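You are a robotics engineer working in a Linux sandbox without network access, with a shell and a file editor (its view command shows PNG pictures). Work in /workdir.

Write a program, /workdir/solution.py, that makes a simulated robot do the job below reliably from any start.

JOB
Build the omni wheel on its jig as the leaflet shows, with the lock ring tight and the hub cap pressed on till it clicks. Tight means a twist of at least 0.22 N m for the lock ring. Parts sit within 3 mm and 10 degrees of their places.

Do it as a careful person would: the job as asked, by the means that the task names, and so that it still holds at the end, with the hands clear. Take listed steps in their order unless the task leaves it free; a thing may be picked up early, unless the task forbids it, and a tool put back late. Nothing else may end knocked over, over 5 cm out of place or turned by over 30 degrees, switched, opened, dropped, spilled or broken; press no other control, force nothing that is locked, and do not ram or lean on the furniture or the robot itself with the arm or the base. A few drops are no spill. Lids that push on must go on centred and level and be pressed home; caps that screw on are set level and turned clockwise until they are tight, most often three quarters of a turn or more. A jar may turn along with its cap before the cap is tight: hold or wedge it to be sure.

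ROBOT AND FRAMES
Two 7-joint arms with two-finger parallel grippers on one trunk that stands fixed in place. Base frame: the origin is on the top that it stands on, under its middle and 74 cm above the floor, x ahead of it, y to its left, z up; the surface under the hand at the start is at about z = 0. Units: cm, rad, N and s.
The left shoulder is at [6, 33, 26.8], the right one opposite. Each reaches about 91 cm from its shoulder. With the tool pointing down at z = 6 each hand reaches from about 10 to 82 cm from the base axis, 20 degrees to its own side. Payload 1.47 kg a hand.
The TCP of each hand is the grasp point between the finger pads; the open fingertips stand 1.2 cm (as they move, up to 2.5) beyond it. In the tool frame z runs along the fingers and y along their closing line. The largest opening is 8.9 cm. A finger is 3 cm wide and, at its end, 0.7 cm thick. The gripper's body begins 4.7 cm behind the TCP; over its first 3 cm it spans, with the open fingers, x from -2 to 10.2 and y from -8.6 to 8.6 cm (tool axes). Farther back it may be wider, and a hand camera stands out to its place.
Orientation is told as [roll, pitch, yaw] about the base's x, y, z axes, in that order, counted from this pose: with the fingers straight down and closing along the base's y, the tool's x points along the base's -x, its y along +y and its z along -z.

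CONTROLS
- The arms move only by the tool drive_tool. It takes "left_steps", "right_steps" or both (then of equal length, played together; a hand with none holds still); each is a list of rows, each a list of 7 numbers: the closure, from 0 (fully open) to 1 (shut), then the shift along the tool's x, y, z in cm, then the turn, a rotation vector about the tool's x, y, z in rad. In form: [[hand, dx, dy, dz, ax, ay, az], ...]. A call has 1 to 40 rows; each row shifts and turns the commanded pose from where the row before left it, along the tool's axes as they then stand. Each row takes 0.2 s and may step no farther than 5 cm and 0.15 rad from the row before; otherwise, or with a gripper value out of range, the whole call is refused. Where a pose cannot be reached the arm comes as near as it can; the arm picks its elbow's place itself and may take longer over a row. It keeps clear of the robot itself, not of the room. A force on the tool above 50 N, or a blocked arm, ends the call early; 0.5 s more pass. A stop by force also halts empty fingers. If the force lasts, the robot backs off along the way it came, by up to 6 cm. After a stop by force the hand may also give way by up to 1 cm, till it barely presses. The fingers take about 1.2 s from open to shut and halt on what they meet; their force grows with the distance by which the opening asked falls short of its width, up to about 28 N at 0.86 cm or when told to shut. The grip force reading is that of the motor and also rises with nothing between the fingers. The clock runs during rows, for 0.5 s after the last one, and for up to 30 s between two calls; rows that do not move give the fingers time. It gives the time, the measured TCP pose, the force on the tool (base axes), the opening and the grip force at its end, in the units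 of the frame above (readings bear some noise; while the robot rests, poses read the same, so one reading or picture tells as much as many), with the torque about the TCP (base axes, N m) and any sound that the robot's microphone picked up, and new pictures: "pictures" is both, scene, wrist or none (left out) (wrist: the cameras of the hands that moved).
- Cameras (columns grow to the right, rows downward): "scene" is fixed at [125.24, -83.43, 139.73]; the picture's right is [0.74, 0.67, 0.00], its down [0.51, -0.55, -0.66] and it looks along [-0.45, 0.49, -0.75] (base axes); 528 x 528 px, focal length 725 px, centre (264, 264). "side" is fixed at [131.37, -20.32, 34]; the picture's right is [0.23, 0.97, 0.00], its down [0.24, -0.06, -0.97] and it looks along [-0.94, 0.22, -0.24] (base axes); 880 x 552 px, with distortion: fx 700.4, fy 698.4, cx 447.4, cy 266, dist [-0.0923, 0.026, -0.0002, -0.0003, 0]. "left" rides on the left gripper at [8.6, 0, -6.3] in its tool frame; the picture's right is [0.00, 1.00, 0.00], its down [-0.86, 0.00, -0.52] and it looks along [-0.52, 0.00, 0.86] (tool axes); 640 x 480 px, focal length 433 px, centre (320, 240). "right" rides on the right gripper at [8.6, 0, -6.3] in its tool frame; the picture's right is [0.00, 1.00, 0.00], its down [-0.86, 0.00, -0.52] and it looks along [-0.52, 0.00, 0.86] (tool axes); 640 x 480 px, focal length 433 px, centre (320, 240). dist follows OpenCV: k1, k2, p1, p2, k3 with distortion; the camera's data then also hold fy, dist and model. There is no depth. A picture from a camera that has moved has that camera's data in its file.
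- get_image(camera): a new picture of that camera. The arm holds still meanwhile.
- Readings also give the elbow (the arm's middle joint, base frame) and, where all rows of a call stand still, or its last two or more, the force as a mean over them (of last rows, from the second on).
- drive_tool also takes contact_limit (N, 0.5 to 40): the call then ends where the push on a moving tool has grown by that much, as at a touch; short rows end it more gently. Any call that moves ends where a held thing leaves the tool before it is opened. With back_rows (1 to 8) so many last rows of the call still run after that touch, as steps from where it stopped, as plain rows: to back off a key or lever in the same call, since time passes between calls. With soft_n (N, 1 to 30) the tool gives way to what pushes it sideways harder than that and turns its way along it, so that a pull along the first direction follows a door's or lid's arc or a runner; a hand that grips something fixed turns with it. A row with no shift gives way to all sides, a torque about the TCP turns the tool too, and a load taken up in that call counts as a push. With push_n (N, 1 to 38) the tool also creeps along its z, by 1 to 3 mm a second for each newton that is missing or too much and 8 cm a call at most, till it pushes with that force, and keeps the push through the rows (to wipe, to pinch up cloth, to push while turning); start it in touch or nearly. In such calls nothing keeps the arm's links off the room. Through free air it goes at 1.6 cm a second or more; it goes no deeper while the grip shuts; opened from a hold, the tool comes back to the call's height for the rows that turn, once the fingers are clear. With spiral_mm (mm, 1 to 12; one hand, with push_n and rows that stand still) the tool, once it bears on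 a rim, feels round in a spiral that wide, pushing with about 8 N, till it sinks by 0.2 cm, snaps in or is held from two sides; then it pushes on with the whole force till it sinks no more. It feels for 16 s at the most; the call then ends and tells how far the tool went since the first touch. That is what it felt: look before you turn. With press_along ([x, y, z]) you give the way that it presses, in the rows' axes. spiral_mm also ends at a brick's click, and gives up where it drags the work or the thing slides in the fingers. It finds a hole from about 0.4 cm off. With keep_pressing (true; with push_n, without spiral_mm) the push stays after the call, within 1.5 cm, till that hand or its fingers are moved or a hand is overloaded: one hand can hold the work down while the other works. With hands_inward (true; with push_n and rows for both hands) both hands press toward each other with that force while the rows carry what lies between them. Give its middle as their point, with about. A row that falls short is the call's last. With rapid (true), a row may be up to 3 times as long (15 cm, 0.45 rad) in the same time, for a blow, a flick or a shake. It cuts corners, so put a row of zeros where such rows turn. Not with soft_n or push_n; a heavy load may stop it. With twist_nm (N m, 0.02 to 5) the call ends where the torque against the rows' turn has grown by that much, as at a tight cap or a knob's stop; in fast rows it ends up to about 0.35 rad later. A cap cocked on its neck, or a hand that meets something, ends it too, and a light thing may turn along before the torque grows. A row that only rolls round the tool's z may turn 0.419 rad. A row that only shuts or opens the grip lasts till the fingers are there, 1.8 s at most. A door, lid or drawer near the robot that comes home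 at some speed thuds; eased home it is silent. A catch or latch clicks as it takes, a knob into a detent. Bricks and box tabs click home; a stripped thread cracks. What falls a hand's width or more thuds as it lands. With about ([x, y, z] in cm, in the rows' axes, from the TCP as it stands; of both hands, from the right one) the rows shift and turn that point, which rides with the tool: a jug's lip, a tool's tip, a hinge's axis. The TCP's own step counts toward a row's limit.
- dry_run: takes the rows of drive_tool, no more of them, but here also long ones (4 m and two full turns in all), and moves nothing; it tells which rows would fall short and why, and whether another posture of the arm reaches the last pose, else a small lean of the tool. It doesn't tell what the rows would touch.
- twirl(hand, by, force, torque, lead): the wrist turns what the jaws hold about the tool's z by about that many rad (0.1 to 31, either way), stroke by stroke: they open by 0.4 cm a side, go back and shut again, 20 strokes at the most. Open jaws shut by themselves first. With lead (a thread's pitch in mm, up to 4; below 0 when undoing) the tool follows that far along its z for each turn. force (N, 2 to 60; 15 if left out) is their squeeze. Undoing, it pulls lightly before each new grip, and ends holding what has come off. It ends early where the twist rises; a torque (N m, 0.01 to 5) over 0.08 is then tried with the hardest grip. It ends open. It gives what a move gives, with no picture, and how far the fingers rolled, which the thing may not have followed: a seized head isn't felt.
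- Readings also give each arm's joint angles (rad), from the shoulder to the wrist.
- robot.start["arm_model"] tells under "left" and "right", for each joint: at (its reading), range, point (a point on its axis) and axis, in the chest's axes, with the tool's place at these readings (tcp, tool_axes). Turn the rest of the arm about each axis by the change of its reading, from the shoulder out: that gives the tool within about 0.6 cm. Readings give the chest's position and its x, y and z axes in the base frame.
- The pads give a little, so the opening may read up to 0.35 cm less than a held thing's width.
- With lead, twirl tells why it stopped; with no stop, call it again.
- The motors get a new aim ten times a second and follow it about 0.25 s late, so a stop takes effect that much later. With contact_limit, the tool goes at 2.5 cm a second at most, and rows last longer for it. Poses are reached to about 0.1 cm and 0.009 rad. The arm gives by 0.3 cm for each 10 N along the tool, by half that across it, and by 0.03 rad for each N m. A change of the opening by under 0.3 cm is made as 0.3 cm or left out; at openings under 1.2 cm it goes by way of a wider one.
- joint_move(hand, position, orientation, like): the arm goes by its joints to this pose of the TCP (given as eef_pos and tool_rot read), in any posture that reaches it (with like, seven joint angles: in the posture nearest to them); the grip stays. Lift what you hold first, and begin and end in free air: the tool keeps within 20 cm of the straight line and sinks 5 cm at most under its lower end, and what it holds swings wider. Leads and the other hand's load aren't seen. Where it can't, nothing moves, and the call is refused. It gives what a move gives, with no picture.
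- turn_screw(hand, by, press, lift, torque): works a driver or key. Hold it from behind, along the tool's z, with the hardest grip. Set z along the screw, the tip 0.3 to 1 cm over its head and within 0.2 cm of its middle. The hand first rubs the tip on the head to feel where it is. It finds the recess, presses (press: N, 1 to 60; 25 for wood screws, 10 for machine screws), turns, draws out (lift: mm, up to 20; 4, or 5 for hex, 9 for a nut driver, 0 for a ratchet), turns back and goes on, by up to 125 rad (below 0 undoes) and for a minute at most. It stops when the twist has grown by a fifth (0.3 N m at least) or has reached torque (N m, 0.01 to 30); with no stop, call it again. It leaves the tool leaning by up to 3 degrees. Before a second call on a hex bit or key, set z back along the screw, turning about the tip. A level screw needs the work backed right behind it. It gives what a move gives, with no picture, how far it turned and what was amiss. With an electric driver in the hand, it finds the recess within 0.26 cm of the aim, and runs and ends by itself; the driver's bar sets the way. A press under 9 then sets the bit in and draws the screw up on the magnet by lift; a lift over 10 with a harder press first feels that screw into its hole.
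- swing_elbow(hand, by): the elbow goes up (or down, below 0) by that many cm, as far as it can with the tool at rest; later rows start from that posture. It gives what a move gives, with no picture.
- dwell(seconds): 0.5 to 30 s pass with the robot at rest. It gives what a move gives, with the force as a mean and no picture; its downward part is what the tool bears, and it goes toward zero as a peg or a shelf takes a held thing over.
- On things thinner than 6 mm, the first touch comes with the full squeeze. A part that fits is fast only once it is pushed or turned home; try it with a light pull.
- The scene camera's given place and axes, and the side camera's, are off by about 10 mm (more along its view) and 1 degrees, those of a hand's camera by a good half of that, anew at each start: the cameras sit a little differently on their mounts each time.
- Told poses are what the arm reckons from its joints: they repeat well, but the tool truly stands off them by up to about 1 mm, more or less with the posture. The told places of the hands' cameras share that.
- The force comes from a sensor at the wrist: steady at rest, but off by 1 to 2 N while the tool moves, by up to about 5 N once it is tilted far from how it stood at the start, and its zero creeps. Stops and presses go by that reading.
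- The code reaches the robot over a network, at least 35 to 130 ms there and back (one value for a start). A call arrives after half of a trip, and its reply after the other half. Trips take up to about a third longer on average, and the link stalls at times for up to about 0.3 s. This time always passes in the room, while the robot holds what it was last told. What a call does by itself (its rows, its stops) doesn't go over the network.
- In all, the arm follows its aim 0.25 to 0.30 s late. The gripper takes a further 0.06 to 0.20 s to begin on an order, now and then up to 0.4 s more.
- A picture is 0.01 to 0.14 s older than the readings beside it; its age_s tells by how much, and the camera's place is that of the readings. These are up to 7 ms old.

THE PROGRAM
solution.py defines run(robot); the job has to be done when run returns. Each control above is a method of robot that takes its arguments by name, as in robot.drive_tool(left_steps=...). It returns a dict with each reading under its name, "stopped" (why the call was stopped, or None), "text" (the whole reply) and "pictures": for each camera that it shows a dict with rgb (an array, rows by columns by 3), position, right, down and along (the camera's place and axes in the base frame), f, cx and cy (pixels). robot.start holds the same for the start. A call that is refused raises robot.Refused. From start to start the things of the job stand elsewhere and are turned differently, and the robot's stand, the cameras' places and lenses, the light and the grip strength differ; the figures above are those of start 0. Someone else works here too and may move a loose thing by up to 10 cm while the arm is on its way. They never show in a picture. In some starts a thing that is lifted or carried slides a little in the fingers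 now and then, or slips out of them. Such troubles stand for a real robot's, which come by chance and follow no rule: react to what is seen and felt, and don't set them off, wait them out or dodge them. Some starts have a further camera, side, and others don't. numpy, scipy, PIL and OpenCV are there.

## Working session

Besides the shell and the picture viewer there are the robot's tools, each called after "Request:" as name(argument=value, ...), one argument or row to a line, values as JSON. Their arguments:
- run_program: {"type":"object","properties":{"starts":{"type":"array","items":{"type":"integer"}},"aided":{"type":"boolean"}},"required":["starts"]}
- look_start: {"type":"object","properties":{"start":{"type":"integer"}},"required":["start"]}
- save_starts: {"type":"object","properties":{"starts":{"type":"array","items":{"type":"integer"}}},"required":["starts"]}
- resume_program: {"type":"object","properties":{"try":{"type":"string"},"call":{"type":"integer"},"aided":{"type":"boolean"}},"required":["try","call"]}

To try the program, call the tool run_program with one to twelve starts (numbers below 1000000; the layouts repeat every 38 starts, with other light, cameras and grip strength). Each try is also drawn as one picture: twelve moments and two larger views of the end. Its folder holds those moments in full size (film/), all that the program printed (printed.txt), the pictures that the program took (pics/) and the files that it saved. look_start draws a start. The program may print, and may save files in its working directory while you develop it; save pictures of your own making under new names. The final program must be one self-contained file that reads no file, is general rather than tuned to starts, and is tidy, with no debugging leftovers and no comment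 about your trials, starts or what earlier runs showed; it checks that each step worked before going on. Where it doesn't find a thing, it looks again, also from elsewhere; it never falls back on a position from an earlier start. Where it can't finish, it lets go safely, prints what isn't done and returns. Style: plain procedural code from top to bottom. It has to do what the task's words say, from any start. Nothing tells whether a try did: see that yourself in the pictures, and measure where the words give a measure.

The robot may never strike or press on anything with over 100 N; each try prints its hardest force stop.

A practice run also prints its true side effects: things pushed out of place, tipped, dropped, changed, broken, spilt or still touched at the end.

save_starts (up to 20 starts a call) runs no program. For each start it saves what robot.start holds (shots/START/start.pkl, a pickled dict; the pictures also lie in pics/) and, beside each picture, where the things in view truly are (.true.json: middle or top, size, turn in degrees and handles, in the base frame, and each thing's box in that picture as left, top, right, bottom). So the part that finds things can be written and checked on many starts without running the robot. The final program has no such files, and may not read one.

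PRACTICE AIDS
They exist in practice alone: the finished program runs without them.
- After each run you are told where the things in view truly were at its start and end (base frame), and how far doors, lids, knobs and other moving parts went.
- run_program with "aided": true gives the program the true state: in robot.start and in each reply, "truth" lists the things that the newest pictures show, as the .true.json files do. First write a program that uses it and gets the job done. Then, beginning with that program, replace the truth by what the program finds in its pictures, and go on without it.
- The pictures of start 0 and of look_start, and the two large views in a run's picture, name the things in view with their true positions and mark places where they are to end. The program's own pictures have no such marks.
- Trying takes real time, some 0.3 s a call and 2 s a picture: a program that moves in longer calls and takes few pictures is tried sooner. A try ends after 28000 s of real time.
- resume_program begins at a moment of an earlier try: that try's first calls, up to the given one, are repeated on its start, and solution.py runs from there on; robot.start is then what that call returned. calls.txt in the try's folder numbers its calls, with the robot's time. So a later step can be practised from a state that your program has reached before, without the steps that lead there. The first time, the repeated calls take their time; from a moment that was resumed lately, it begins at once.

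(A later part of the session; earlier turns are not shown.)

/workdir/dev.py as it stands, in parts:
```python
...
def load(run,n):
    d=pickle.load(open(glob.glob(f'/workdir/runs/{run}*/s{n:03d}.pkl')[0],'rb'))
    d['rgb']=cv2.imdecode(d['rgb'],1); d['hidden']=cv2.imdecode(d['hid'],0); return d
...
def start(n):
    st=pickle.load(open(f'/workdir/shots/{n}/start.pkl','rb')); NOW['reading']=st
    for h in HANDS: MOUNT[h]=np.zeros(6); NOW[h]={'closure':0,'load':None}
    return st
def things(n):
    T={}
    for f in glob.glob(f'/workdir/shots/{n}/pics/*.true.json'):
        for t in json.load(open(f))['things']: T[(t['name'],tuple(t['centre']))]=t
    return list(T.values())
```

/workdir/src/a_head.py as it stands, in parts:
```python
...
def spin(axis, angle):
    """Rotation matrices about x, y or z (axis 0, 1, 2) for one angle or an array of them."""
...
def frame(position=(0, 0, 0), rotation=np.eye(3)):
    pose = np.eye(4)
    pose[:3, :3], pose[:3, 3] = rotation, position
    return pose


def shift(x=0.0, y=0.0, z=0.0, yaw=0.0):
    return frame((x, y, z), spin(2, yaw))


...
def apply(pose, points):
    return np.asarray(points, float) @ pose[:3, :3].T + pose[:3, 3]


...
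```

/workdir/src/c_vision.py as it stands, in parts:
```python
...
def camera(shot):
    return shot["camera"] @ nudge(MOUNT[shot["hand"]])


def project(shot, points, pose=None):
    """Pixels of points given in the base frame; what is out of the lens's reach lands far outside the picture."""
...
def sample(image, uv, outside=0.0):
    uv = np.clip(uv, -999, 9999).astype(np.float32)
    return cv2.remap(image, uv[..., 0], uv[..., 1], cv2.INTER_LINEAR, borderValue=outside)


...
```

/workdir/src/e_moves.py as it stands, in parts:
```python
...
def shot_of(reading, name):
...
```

```bash
cd /workdir && cat devrun.py dev.py dimfit.py sheet.py; cat solution.py
```

```text
import glob,pickle,json,time as _time
for _f in sorted(glob.glob('/workdir/src/*.py')): exec(compile(open(_f).read(),_f,'exec'))
np.set_printoptions(precision=3,suppress=True,linewidth=170)
_look=look; _order=order; _N=[0,0]
def look(name):
    s=_look(name); _N[0]+=1; s['n']=_N[0]
    d={k:v for k,v in s.items() if k not in('rgb','hidden')}
    d['rgb']=cv2.imencode('.png',s['rgb'])[1]; d['hid']=cv2.imencode('.png',s['hidden'])[1]
    d['reading']={k:v for k,v in NOW['reading'].items() if k!='pictures'}; d['mount']=MOUNT[s['hand']].copy(); d['call']=_N[1]
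    pickle.dump(d,open(f's{_N[0]:03d}.pkl','wb')); return s
def order(control,**a):
    _N[1]+=1
    try: r=_order(control,**a)
    except NOW['robot'].Refused as e:
        _N[1]-=1; print('  REFUSED',control,e); raise
    if _N[0]==0 and control=='get_image': print(r.keys(),r['text'])
    t=[l for l in r['text'].split('chest axes')[-1].split('\n')[1:]+r['text'].split('right_elbow')[-1].split('chest position')[0].split('\n')[1:] if l and 'joints allow' not in l and 'stops so far' not in l]
    if t and control!='get_image': print(f'  [{_N[1]} {control} t={r.get("clock")}]',' | '.join(t)[:400])
    return r
def truth(name,start=False):
    return [t for t in (NOW['robot'].start if start else NOW['reading']).get('truth',[]) if name in t['name']]
def tpose(t): return shift(t['centre'][0],t['centre'][1],t['foot_top_z'][0],np.radians(t['yaw']))
def setroom(leaf,jig):
    global ROOM
    n=np.array([0,-.81,.586]); L=block(leaf,21,9.65,26.5); nn=leaf[:3,:3]@n
    ROOM['leaflet']=np.vstack([L,np.r_[nn,nn@apply(leaf,[0,-9.65,0.5])]])
    y=leaf[:3,1]; ROOM['wall']=np.array([np.r_[-y,-y@leaf[:3,3]-13]])
    ROOM['jig']=block(jig,8.5,4.5,1)
def goto(h,poses,ignore=()):
    c,q=posture(h,poses,hand_balls(opening(h),NOW[h]['load']),ignore)
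    assert q is not None
    travel(h,q); return q

def V(p): return between(np.eye(4),p)
def best(h,options,ignore=(),floor=0.0,width=None):
    ex=hand_balls(opening(h) if width is None else width,NOW[h]['load'])
    r=[(posture(h,o,ex,ignore,floor),o) for o in options]
    (c,q),o=min(r,key=lambda t:t[0][0]); print('   cost',round(c,2),q[-1]); return q,o
def say(h,tag):
    r=NOW['reading']; print(tag,'call',_N[1],'t',r['clock'],V(tool(h)@DOWN),'w',opening(h),'F',r[h+'_wrist_force'],'T',r[h+'_ft_torque'],str(r.get('stopped'))[:20])
def tr(*names):
    for name in names:
      for t in truth(name): print('    TRUTH',t['name'],t['centre'],t['yaw'],t['tilt'],t['foot_top_z'])
import glob,pickle,json
for _f in sorted(glob.glob('/workdir/src/*.py')): exec(compile(open(_f).read(),_f,'exec'))
from sheet import sheet
np.set_printoptions(precision=3,suppress=True,linewidth=170)
def old_shot(pic,hand,width=8.88):
    cam=frame(pic['position'],Rotation.from_matrix(np.c_[pic['right'],pic['down'],pic['along']]).as_matrix())
    s=dict(rgb=pic['rgb'],camera=cam,hand=hand,focal=np.array([pic['f'],pic.get('fy',pic['f'])]),centre=np.array([pic['cx'],pic['cy']])-.5,dist=pic.get('dist',[0,0]))
    s['hidden']=np.zeros(pic['rgb'].shape[:2],np.uint8)
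    if hand: s['hidden'][320:,:175]=1; s['hidden'][320:,480:]=1
    return s
def overlay(shot,items,sc=2,half=None,screens=(),gam=.7):
    im=cv2.resize(((shot['rgb'][:,:,::-1]/255.)**gam*280).clip(0,255).astype(np.uint8),None,fx=sc,fy=sc,interpolation=cv2.INTER_CUBIC)
    for kind,pose in items:
        p,n,t,f=edges(shot,kind,pose,2.5,screens)
        if len(p)==0: continue
        uv=project(shot,apply(pose,p))
        for a,b,ok in zip(uv,t,f):
            cv2.circle(im,tuple((((a+.5)*sc-.5)*16).astype(int)),14,(0,255,255) if ok and np.linalg.norm(a-b)<1.2 else (255,0,255),-1,cv2.LINE_AA,4)
    if half:
        u,v=(project(shot,apply(items[0][1],[[0,0,1.]]))[0]*sc); im=cv2.getRectSubPix(im,(int(2*half*sc),)*2,(float(u),float(v)))
    return im
def load(run,n):
    d=pickle.load(open(glob.glob(f'/workdir/runs/{run}*/s{n:03d}.pkl')[0],'rb'))
    d['rgb']=cv2.imdecode(d['rgb'],1); d['hidden']=cv2.imdecode(d['hid'],0); return d
def tool_of(d,h=None):
    h=h or d['hand']; r=d['reading']
    return frame(r[h+'_eef_pos'],Rotation.from_euler('xyz',r[h+'_tool_rot']).as_matrix())@DOWN
def start(n):
    st=pickle.load(open(f'/workdir/shots/{n}/start.pkl','rb')); NOW['reading']=st
    for h in HANDS: MOUNT[h]=np.zeros(6); NOW[h]={'closure':0,'load':None}
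    return st
def things(n):
    T={}
    for f in glob.glob(f'/workdir/shots/{n}/pics/*.true.json'):
        for t in json.load(open(f))['things']: T[(t['name'],tuple(t['centre']))]=t
    return list(T.values())
from dev import *
import dev
from scipy.optimize import least_squares
_ap=dev.apply
def ap(pose,p): return _ap(pose,np.asarray(p,float)[...,:3])
def dimfit(kind,make,d,groups,spans=(6,4,3,2.5,2.5),prior=.3,fixed=()):
    """groups: list of dict(shots=[(shot,base)],pose,slack). pose of part = base@pose@nudge(v)"""
    d=np.array(d,float); dinit=d.copy(); vs=np.zeros((len(groups),6))
    for span in spans:
        base=make(d); ders=[make(d+1e-3*np.eye(len(d))[i]) for i in range(len(d))]
        SHAPES[kind]=[np.hstack([b]+[(D[k]-b)/1e-3 for D in ders]) for k,b in enumerate(base)]
        dev.apply=ap; _vs=np.vstack
        np.vstack=lambda L:_vs([x for x in L if len(x)] or L[:1])
        E=[[edges(s,kind,B@g['pose']@nudge(v),span,g.get('screens',())) for s,B in g['shots']] for g,v in zip(groups,vs)]
        np.vstack=_vs; dev.apply=_ap; d0=d.copy()
        def res(x,raw=False):
            dd=x[:len(d)]; o=[]
            for g,v,Eg in zip(groups,x[len(d):].reshape(-1,6),E):
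                for (s,B),(p,n,t,f) in zip(g['shots'],Eg):
                    if len(p)==0: continue
                    pp=p[:,:3]+np.einsum('nkj,k->nj',p[:,3:].reshape(len(p),-1,3),dd-d0)
                    o.append(((project(s,_ap(B@g['pose']@nudge(v),pp))-t)*n).sum(1)[f])
            o=np.concatenate(o); 
            if raw: return o
            c=span*.25; o=np.sign(o)*c*np.sqrt(np.log1p((o/c)**2))
            w=np.full(len(d),1/prior); w[list(fixed)]=1e3
            return np.concatenate([o,(dd-dinit)*w]+[v/np.maximum(g['slack'],1e-5) for g,v in zip(groups,x[len(d):].reshape(-1,6))])
        r=least_squares(res,np.r_[d,vs.ravel()],max_nfev=15); d=r.x[:len(d)]; vs=r.x[len(d):].reshape(-1,6)
    SHAPES[kind]=make(d); o=res(r.x,True)
    print(kind,'dims',d,'med',np.median(np.abs(o)).round(3),'in',np.mean(np.abs(o)<1.2).round(2))
    return d,[g['pose']@nudge(v) for g,v in zip(groups,vs)]
V=lambda p:between(np.eye(4),p)
import sys, cv2, numpy as np
def sheet(files, out, cols, scale=1.0, labels=None):
    ims=[]
    for i,f in enumerate(files):
        im=cv2.imread(f) if isinstance(f,str) else f.copy()
        if scale!=1: im=cv2.resize(im,None,fx=scale,fy=scale,interpolation=cv2.INTER_AREA if scale<1 else cv2.INTER_CUBIC)
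        lab = labels[i] if labels else (f if isinstance(f,str) else '')
        cv2.putText(im,str(lab)[-40:],(4,16),0,0.5,(0,255,255),1)
        ims.append(im)
    h=max(i.shape[0] for i in ims); w=max(i.shape[1] for i in ims)
    rows=(len(ims)+cols-1)//cols
    S=np.zeros((rows*h,cols*w,3),np.uint8)
    for k,im in enumerate(ims):
        S[(k//cols)*h:(k//cols)*h+im.shape[0],(k%cols)*w:(k%cols)*w+im.shape[1]]=im
    cv2.imwrite(out,S)
if __name__=='__main__':
    sheet(sys.argv[4:],sys.argv[1],int(sys.argv[2]),float(sys.argv[3]))
exec(open('/workdir/devrun.py').read())
def pick(h,kind,P,yaws,tip,w,wo):
    z=tip+tip_reach(w); set_jaws(h,wo)
    q,o=best(h,[[P@shift(0,0,zz,y)@DOWN for zz in (13,z)] for y in yaws]); travel(h,q); s=look(h)
    P2,sh=fit([s],kind,snap(s,kind,P,.4,0),[.5,.5,0,0,0,.1*(PERIOD[kind]>0)]); print(kind,V(P),V(P2),sh)
    glide(h,shift(z=-5)@o[0]); s=look(h); P3,sh=fit([s],kind,P2,[.5,.5,0,0,0,.1*(PERIOD[kind]>0)]); print(V(P3),sh)
    G=P3@np.linalg.inv(P)@o[1]; glide(h,G,contact_limit=5); say(h,'at'); look(h); set_jaws(h,0); say(h,'grip'); look(h); tr(kind)
    L=np.linalg.inv(tool(h))@P3
    glide(h,shift(z=11)@G); s=look(h); say(h,'lift'); tr(kind)
    P4,sh=fit([s],kind,tool(h)@L,[.2,.2,.1,.02,.02,.05*(PERIOD[kind]>0)]); print('in hand',between(tool(h)@L,P4),sh,V(L))
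    NOW[h]['load']=(kind,L); return L
def put(h,kind,W,L,z,yaws,up):
    q,o=best(h,[[W@shift(0,0,zz,y)@np.linalg.inv(L) for zz in (10,z)] for y in yaws]); travel(h,q); look(h)
    glide(h,shift(z=up)@o[1]); say(h,'over'); look(h); tr(kind)
    glide(h,shift(z=-.8)@o[1],pace=.3,contact_limit=4); say(h,'down'); look(h); tr(kind); print(V(tool(h)@L))
    return o[1]
def run(robot):
    begin(robot); setroom(shift(59.8,34.2),shift(50,6.4))
    t0=_time.time(); h='right'; W=shift(49.98,6.48,0,0); NOW[h]['closure']=.6
    MOUNT[h]=np.array([-0.121,-0.013,-0.527,-0.008,-0.005,0.007])
    NOW[h]['closure']=1
    NOW[h]['closure']=1
    for f in (5,10,15,20,25,30):
        r=order('drive_tool',right_steps=[[1,0,0,0,0,0,0]]*8,push_n=f); say(h,f'push{f}'); look(h); tr('hub cap'); print({k:r[k] for k in r if 'heard' in k or 'sound' in k})
    set_jaws(h,4.5); glide(h,shift(z=7)@tool(h)); look(h); tr('hub cap'); look('side')
    print('real',_time.time()-t0)
```

```bash
cd /workdir && ls shots/0 shots/0/pics runs | head -50; python -c "
from dev import *
for t in things(3): print(t)
import pickle
for n in range(38):
    st=pickle.load(open(f'shots/{n}/start.pkl','rb'))
    p=st['pictures']
    print(n,list(p.keys()),np.array(p['scene']['position']),p['scene']['rgb'].shape,round(p['scene']['f']), np.array(p['side']['position']) if 'side' in p else None)
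"; python sheet.py /tmp/a.png 3 1.0 shots/{0,2,3,7,20,16}/pics/000_scene.png
```

```text
runs:
003_start0
004_start0
005_start0
006_start0
007_start0
008_start0
009_start0
010_start0
011_start0
012_start0
013_start0
014_start0
015_start0
016_start0

shots/0:
pics
start.pkl

shots/0/pics:
000_left.json
000_left.png
000_left.true.json
000_right.json
000_right.png
000_right.true.json
000_scene.json
000_scene.png
000_scene.true.json
000_side.json
000_side.png
000_side.true.json
{'name': 'wheel hub', 'centre': [52.2, 8.0, 2.8], 'size': [4.3, 4.3, 5.6], 'yaw': -104.0, 'tilt': 0, 'foot_top_z': [0.0, 5.6], 'box': [176, 194, 226, 251]}
{'name': 'grooved plate', 'centre': [85.9, 13.8, 0.5], 'size': [12.0, 12.6, 0.9], 'yaw': 125.0, 'tilt': 0, 'foot_top_z': [0.0, 0.9], 'box': [232, 404, 327, 468]}
{'name': 'cover plate', 'centre': [81.7, -8.1, 0.7], 'size': [12.0, 12.6, 1.4], 'yaw': 17.0, 'tilt': 0, 'foot_top_z': [0.0, 1.4], 'box': [60, 388, 159, 435]}
{'name': 'roller', 'centre': [37.7, 13.3, 2.4], 'size': [2.7, 2.7, 4.6], 'yaw': 93.0, 'tilt': 90, 'foot_top_z': [1.0, 3.7], 'box': [220, 20, 258, 88]}
{'name': 'roller', 'centre': [29.7, 13.0, 2.4], 'size': [2.7, 2.7, 4.6], 'yaw': -87.0, 'tilt': 90, 'foot_top_z': [1.0, 3.7]}
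{'name': 'roller', 'centre': [37.9, 8.3, 2.4], 'size': [2.7, 2.7, 4.6], 'yaw': 93.0, 'tilt': 90, 'foot_top_z': [1.0, 3.7], 'box': [152, 24, 192, 91]}
{'name': 'roller', 'centre': [29.9, 8.0, 2.4], 'size': [2.7, 2.7, 4.6], 'yaw': -87.0, 'tilt': 90, 'foot_top_z': [1.0, 3.7]}
{'name': 'roller', 'centre': [38.1, 3.3, 2.4], 'size': [2.7, 2.7, 4.6], 'yaw': 93.0, 'tilt': 90, 'foot_top_z': [1.0, 3.7], 'box': [83, 28, 128, 94]}
{'name': 'roller', 'centre': [30.1, 3.0, 2.4], 'size': [2.7, 2.7, 4.6], 'yaw': 93.0, 'tilt': 90, 'foot_top_z': [1.0, 3.7]}
{'name': 'lock ring', 'centre': [23.3, -9.7, 0.6], 'size': [4.6, 4.6, 1.1], 'yaw': 40.0, 'tilt': 0, 'foot_top_z': [0.0, 1.1]}
{'name': 'hub cap', 'centre': [63.4, -12.7, 0.8], 'size': [2.8, 2.8, 1.5], 'yaw': -66.0, 'tilt': 0, 'foot_top_z': [0.0, 1.5], 'box': [7, 297, 40, 323]}
{'name': 'wheel leaflet', 'centre': [42.0, -35.1, 13.3], 'size': [42.0, 19.3, 26.5], 'yaw': 177.0, 'tilt': 0, 'foot_top_z': [0.0, 26.5]}
{'name': 'roller board', 'centre': [33.9, 8.2, 0.7], 'size': [16.0, 15.6, 1.4], 'yaw': -177.0, 'tilt': 0, 'foot_top_z': [0.0, 1.4], 'box': [60, 0, 284, 113]}
0 ['scene', 'right', 'left', 'side'] [125.24 -83.43 139.73] (528, 528, 3) 725 [131.37 -20.32  34.  ]
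1 ['scene', 'right', 'left', 'side'] [ 68.84 -15.05  89.66] (528, 528, 3) 543 [ 54.25 -74.48  45.41]
2 ['scene', 'right', 'left', 'side'] [-12.29  24.9   97.18] (528, 528, 3) 624 [22.99 70.14 50.57]
3 ['scene', 'right', 'left', 'side'] [121.69  33.27  68.21] (528, 528, 3) 543 [174.67 100.2   72.59]
4 ['scene', 'right', 'left', 'side'] [ 36.04 -98.17  79.78] (528, 528, 3) 590 [ -11.61 -111.72   42.11]
5 ['scene', 'right', 'left', 'side'] [106.53  41.57  72.33] (528, 528, 3) 504 [155.63  61.63  39.4 ]
6 ['scene', 'right', 'left', 'side'] [  47.21 -103.08   64.24] (528, 528, 3) 529 [ -39.69 -137.88   42.93]
7 ['scene', 'right', 'left', 'side'] [36.69 68.61 82.63] (528, 528, 3) 709 [ -5.1   -0.98 108.65]
8 ['scene', 'right', 'left', 'side'] [129.5   48.85 104.97] (528, 528, 3) 725 [150.97  74.9   45.43]
9 ['scene', 'right', 'left', 'side'] [ 39.84 -88.67  87.11] (528, 528, 3) 549 [ -15.76 -109.58   46.38]
10 ['scene', 'right', 'left', 'side'] [  50.98 -120.9   106.16] (528, 528, 3) 725 [-41.23 -99.53  51.4 ]
11 ['scene', 'right', 'left', 'side'] [ 10.17 -83.14  91.96] (528, 528, 3) 725 [ -27.06 -139.66   53.69]
12 ['scene', 'right', 'left', 'side'] [ 24.4  -91.38  91.86] (528, 528, 3) 725 [ -13.03 -111.06   49.03]
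13 ['scene', 'right', 'left', 'side'] [ 61.68 -66.49  74.34] (528, 528, 3) 587 [  55.67 -121.22   49.48]
14 ['scene', 'right', 'left', 'side'] [ 59.02 -80.46  88.08] (528, 528, 3) 449 [ -55.82 -175.29   74.55]
15 ['scene', 'right', 'left', 'side'] [  40.05 -130.46   98.43] (528, 528, 3) 725 [ -29.07 -142.73   60.54]
16 ['scene', 'right', 'left', 'side'] [125.27  39.43  69.33] (528, 528, 3) 475 [205.46  75.09  43.35]
17 ['scene', 'right', 'left', 'side'] [-28.46   9.55  89.32] (528, 528, 3) 725 [  61.28 -103.86   41.4 ]
18 ['scene', 'right', 'left', 'side'] [ 48.21 -98.09  82.03] (528, 528, 3) 506 [-34.75 -94.66  40.5 ]
19 ['scene', 'right', 'left', 'side'] [ 48.3  -94.09  78.14] (528, 528, 3) 532 [   3.3  -118.52   32.65]
20 ['scene', 'right', 'left', 'side'] [-74.61  13.8   97.33] (528, 528, 3) 725 [ 55.78 -76.8   32.43]
21 ['scene', 'right', 'left', 'side'] [ 33.05 -87.72  93.57] (528, 528, 3) 616 [  -8.27 -113.72   39.5 ]
22 ['scene', 'right', 'left', 'side'] [  62.32 -121.23  132.69] (528, 528, 3) 725 [12.15 81.19 41.64]
23 ['scene', 'right', 'left', 'side'] [ 55.59 -87.86  96.52] (528, 528, 3) 725 [-59.55  13.74  50.81]
24 ['scene', 'right', 'left', 'side'] [104.98 -60.11  99.46] (528, 528, 3) 725 [-59.09  -2.16  31.74]
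25 ['scene', 'right', 'left', 'side'] [ -1.49 -34.19  87.13] (528, 528, 3) 648 [ -5.4  101.74  50.67]
26 ['scene', 'right', 'left', 'side'] [43.94 46.75 69.14] (528, 528, 3) 725 [ -20.15 -108.41   39.78]
27 ['scene', 'right', 'left', 'side'] [-12.63  27.82  74.9 ] (528, 528, 3) 631 [  0.88 -98.39  41.66]
28 ['scene', 'right', 'left', 'side'] [-53.86  20.2  116.98] (528, 528, 3) 724 [-63.93  24.24  38.06]
29 ['scene', 'right', 'left', 'side'] [163.2   56.43 131.66] (528, 528, 3) 725 [129.92  51.74  33.05]
30 ['scene', 'right', 'left', 'side'] [51.48 55.27 94.6 ] (528, 528, 3) 616 [  8.95 -99.47  40.6 ]
31 ['scene', 'right', 'left', 'side'] [ 6.83 73.91 68.9 ] (528, 528, 3) 533 [ 22.49 -89.61  43.02]
32 ['scene', 'right', 'left', 'side'] [  -3.6  -109.13  117.71] (528, 528, 3) 725 [  -1.26 -120.9    33.22]
33 ['scene', 'right', 'left', 'side'] [-22.72  16.21  89.11] (528, 528, 3) 488 [-126.83   12.31   73.15]
34 ['scene', 'right', 'left', 'side'] [  6.92 -82.31  99.95] (528, 528, 3) 698 [  -2.49 -118.63   42.78]
35 ['scene', 'right', 'left', 'side'] [-57.93 -10.01 110.55] (528, 528, 3) 725 [  64.77 -108.29   54.14]
36 ['scene', 'right', 'left', 'side'] [17.31 83.78 62.37] (528, 528, 3) 568 [ -3.67 161.33  65.38]
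37 ['scene', 'right', 'left', 'side'] [29.1  62.03 64.9 ] (528, 528, 3) 610 [ -30.69 -118.7    39.13]
```

View /tmp/a.png

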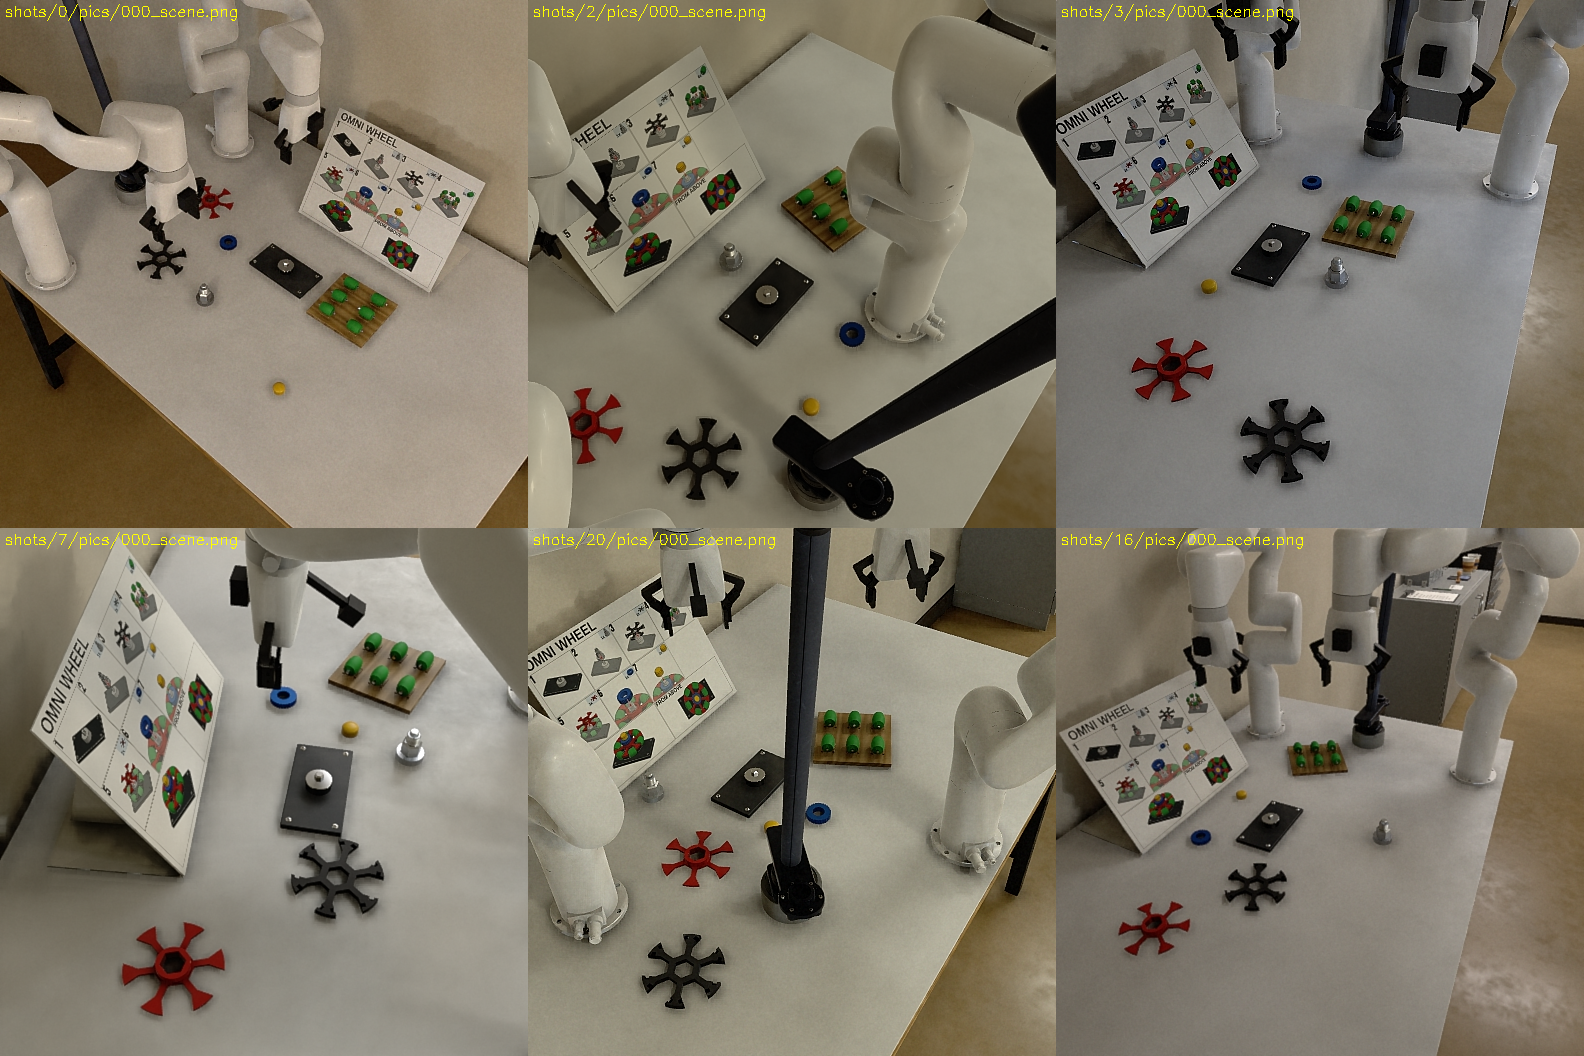

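```bash
cd /workdir && cat > t6.py <<'E'
from dev import *
U,Vv=np.meshgrid(np.arange(-24,24,.1),np.arange(32,-2,-.1))
ims=[];ws=[]
for n in range(38):
    st=start(n); L=[t for t in things(n) if 'leaflet' in t['name']]
    if not L: print(n,'no leaflet'); continue
    L=L[0]; P=shift(*L['centre'][:2],0,np.radians(L['yaw']))@frame((0,-9.5,0.2),spin(0,np.radians(62)))
    for c in ('scene','side'):
        s=shot_of(st,c); eye=camera(s)[:3,3]; d=eye-apply(P,[0,15,0]); face=d@P[:3,2]/np.linalg.norm(d)
        if face<.5: continue
        uv=project(s,apply(P,np.stack([U,Vv,0*U],-1)))
        im=sample(s['rgb'].astype(np.float32),uv); w=(sample(s['hidden'].astype(np.float32),uv,1)==0).astype(np.float32)
        if w.mean()<.6: continue
        im/=np.percentile(im[w>0],70,axis=0); ims.append(im); ws.append(w)
print(len(ims))
ims=np.array(ims);ws=np.array(ws)
avg=(ims*ws[...,None]).sum(0)/ws.sum(0)[...,None]
for it in range(3):
    A=[];W=[];sh=[]
    for im,w in zip(ims,ws):
        a=(avg.mean(2)-cv2.GaussianBlur(avg.mean(2),(0,0),15))[40:-40,40:-40]; b=(im.mean(2)-cv2.GaussianBlur(im.mean(2),(0,0),15))*w
        r=cv2.matchTemplate(b.astype(np.float32),a.astype(np.float32),cv2.TM_CCORR); j,i=np.unravel_index(r.argmax(),r.shape); sh.append((i-40,j-40))
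    sh=np.array(sh,float); sh-=sh.mean(0)
    for im,w,(i,j) in zip(ims,ws,sh):
        M=np.float32([[1,0,-i],[0,1,-j]]); A.append(cv2.warpAffine(im,M,im.shape[1::-1])); W.append(cv2.warpAffine(w,M,im.shape[1::-1]))
    A=np.array(A);W=np.array(W); avg=((A*W[...,None]).sum(0)/(W.sum(0)[...,None]+1e-6)).astype(np.float32)
print(sh.std(0))
o=cv2.resize((avg[...,::-1]*220).clip(0,255).astype(np.uint8),None,fx=2,fy=2)
for u in range(-20,21,5): cv2.line(o,(int((u+24)*20),0),(int((u+24)*20),12),(0,0,255),1); cv2.putText(o,str(u),(int((u+24)*20),24),0,.4,(0,0,255))
for v in range(0,31,5): cv2.line(o,(0,int((32-v)*20)),(12,int((32-v)*20)),(0,0,255),1); cv2.putText(o,str(v),(14,int((32-v)*20)),0,.4,(0,0,255))
cv2.imwrite('/tmp/a.png',o); np.save('/tmp/avg.npy',avg)
E
python t6.py
```

```text
56
[15.284 11.998]
```

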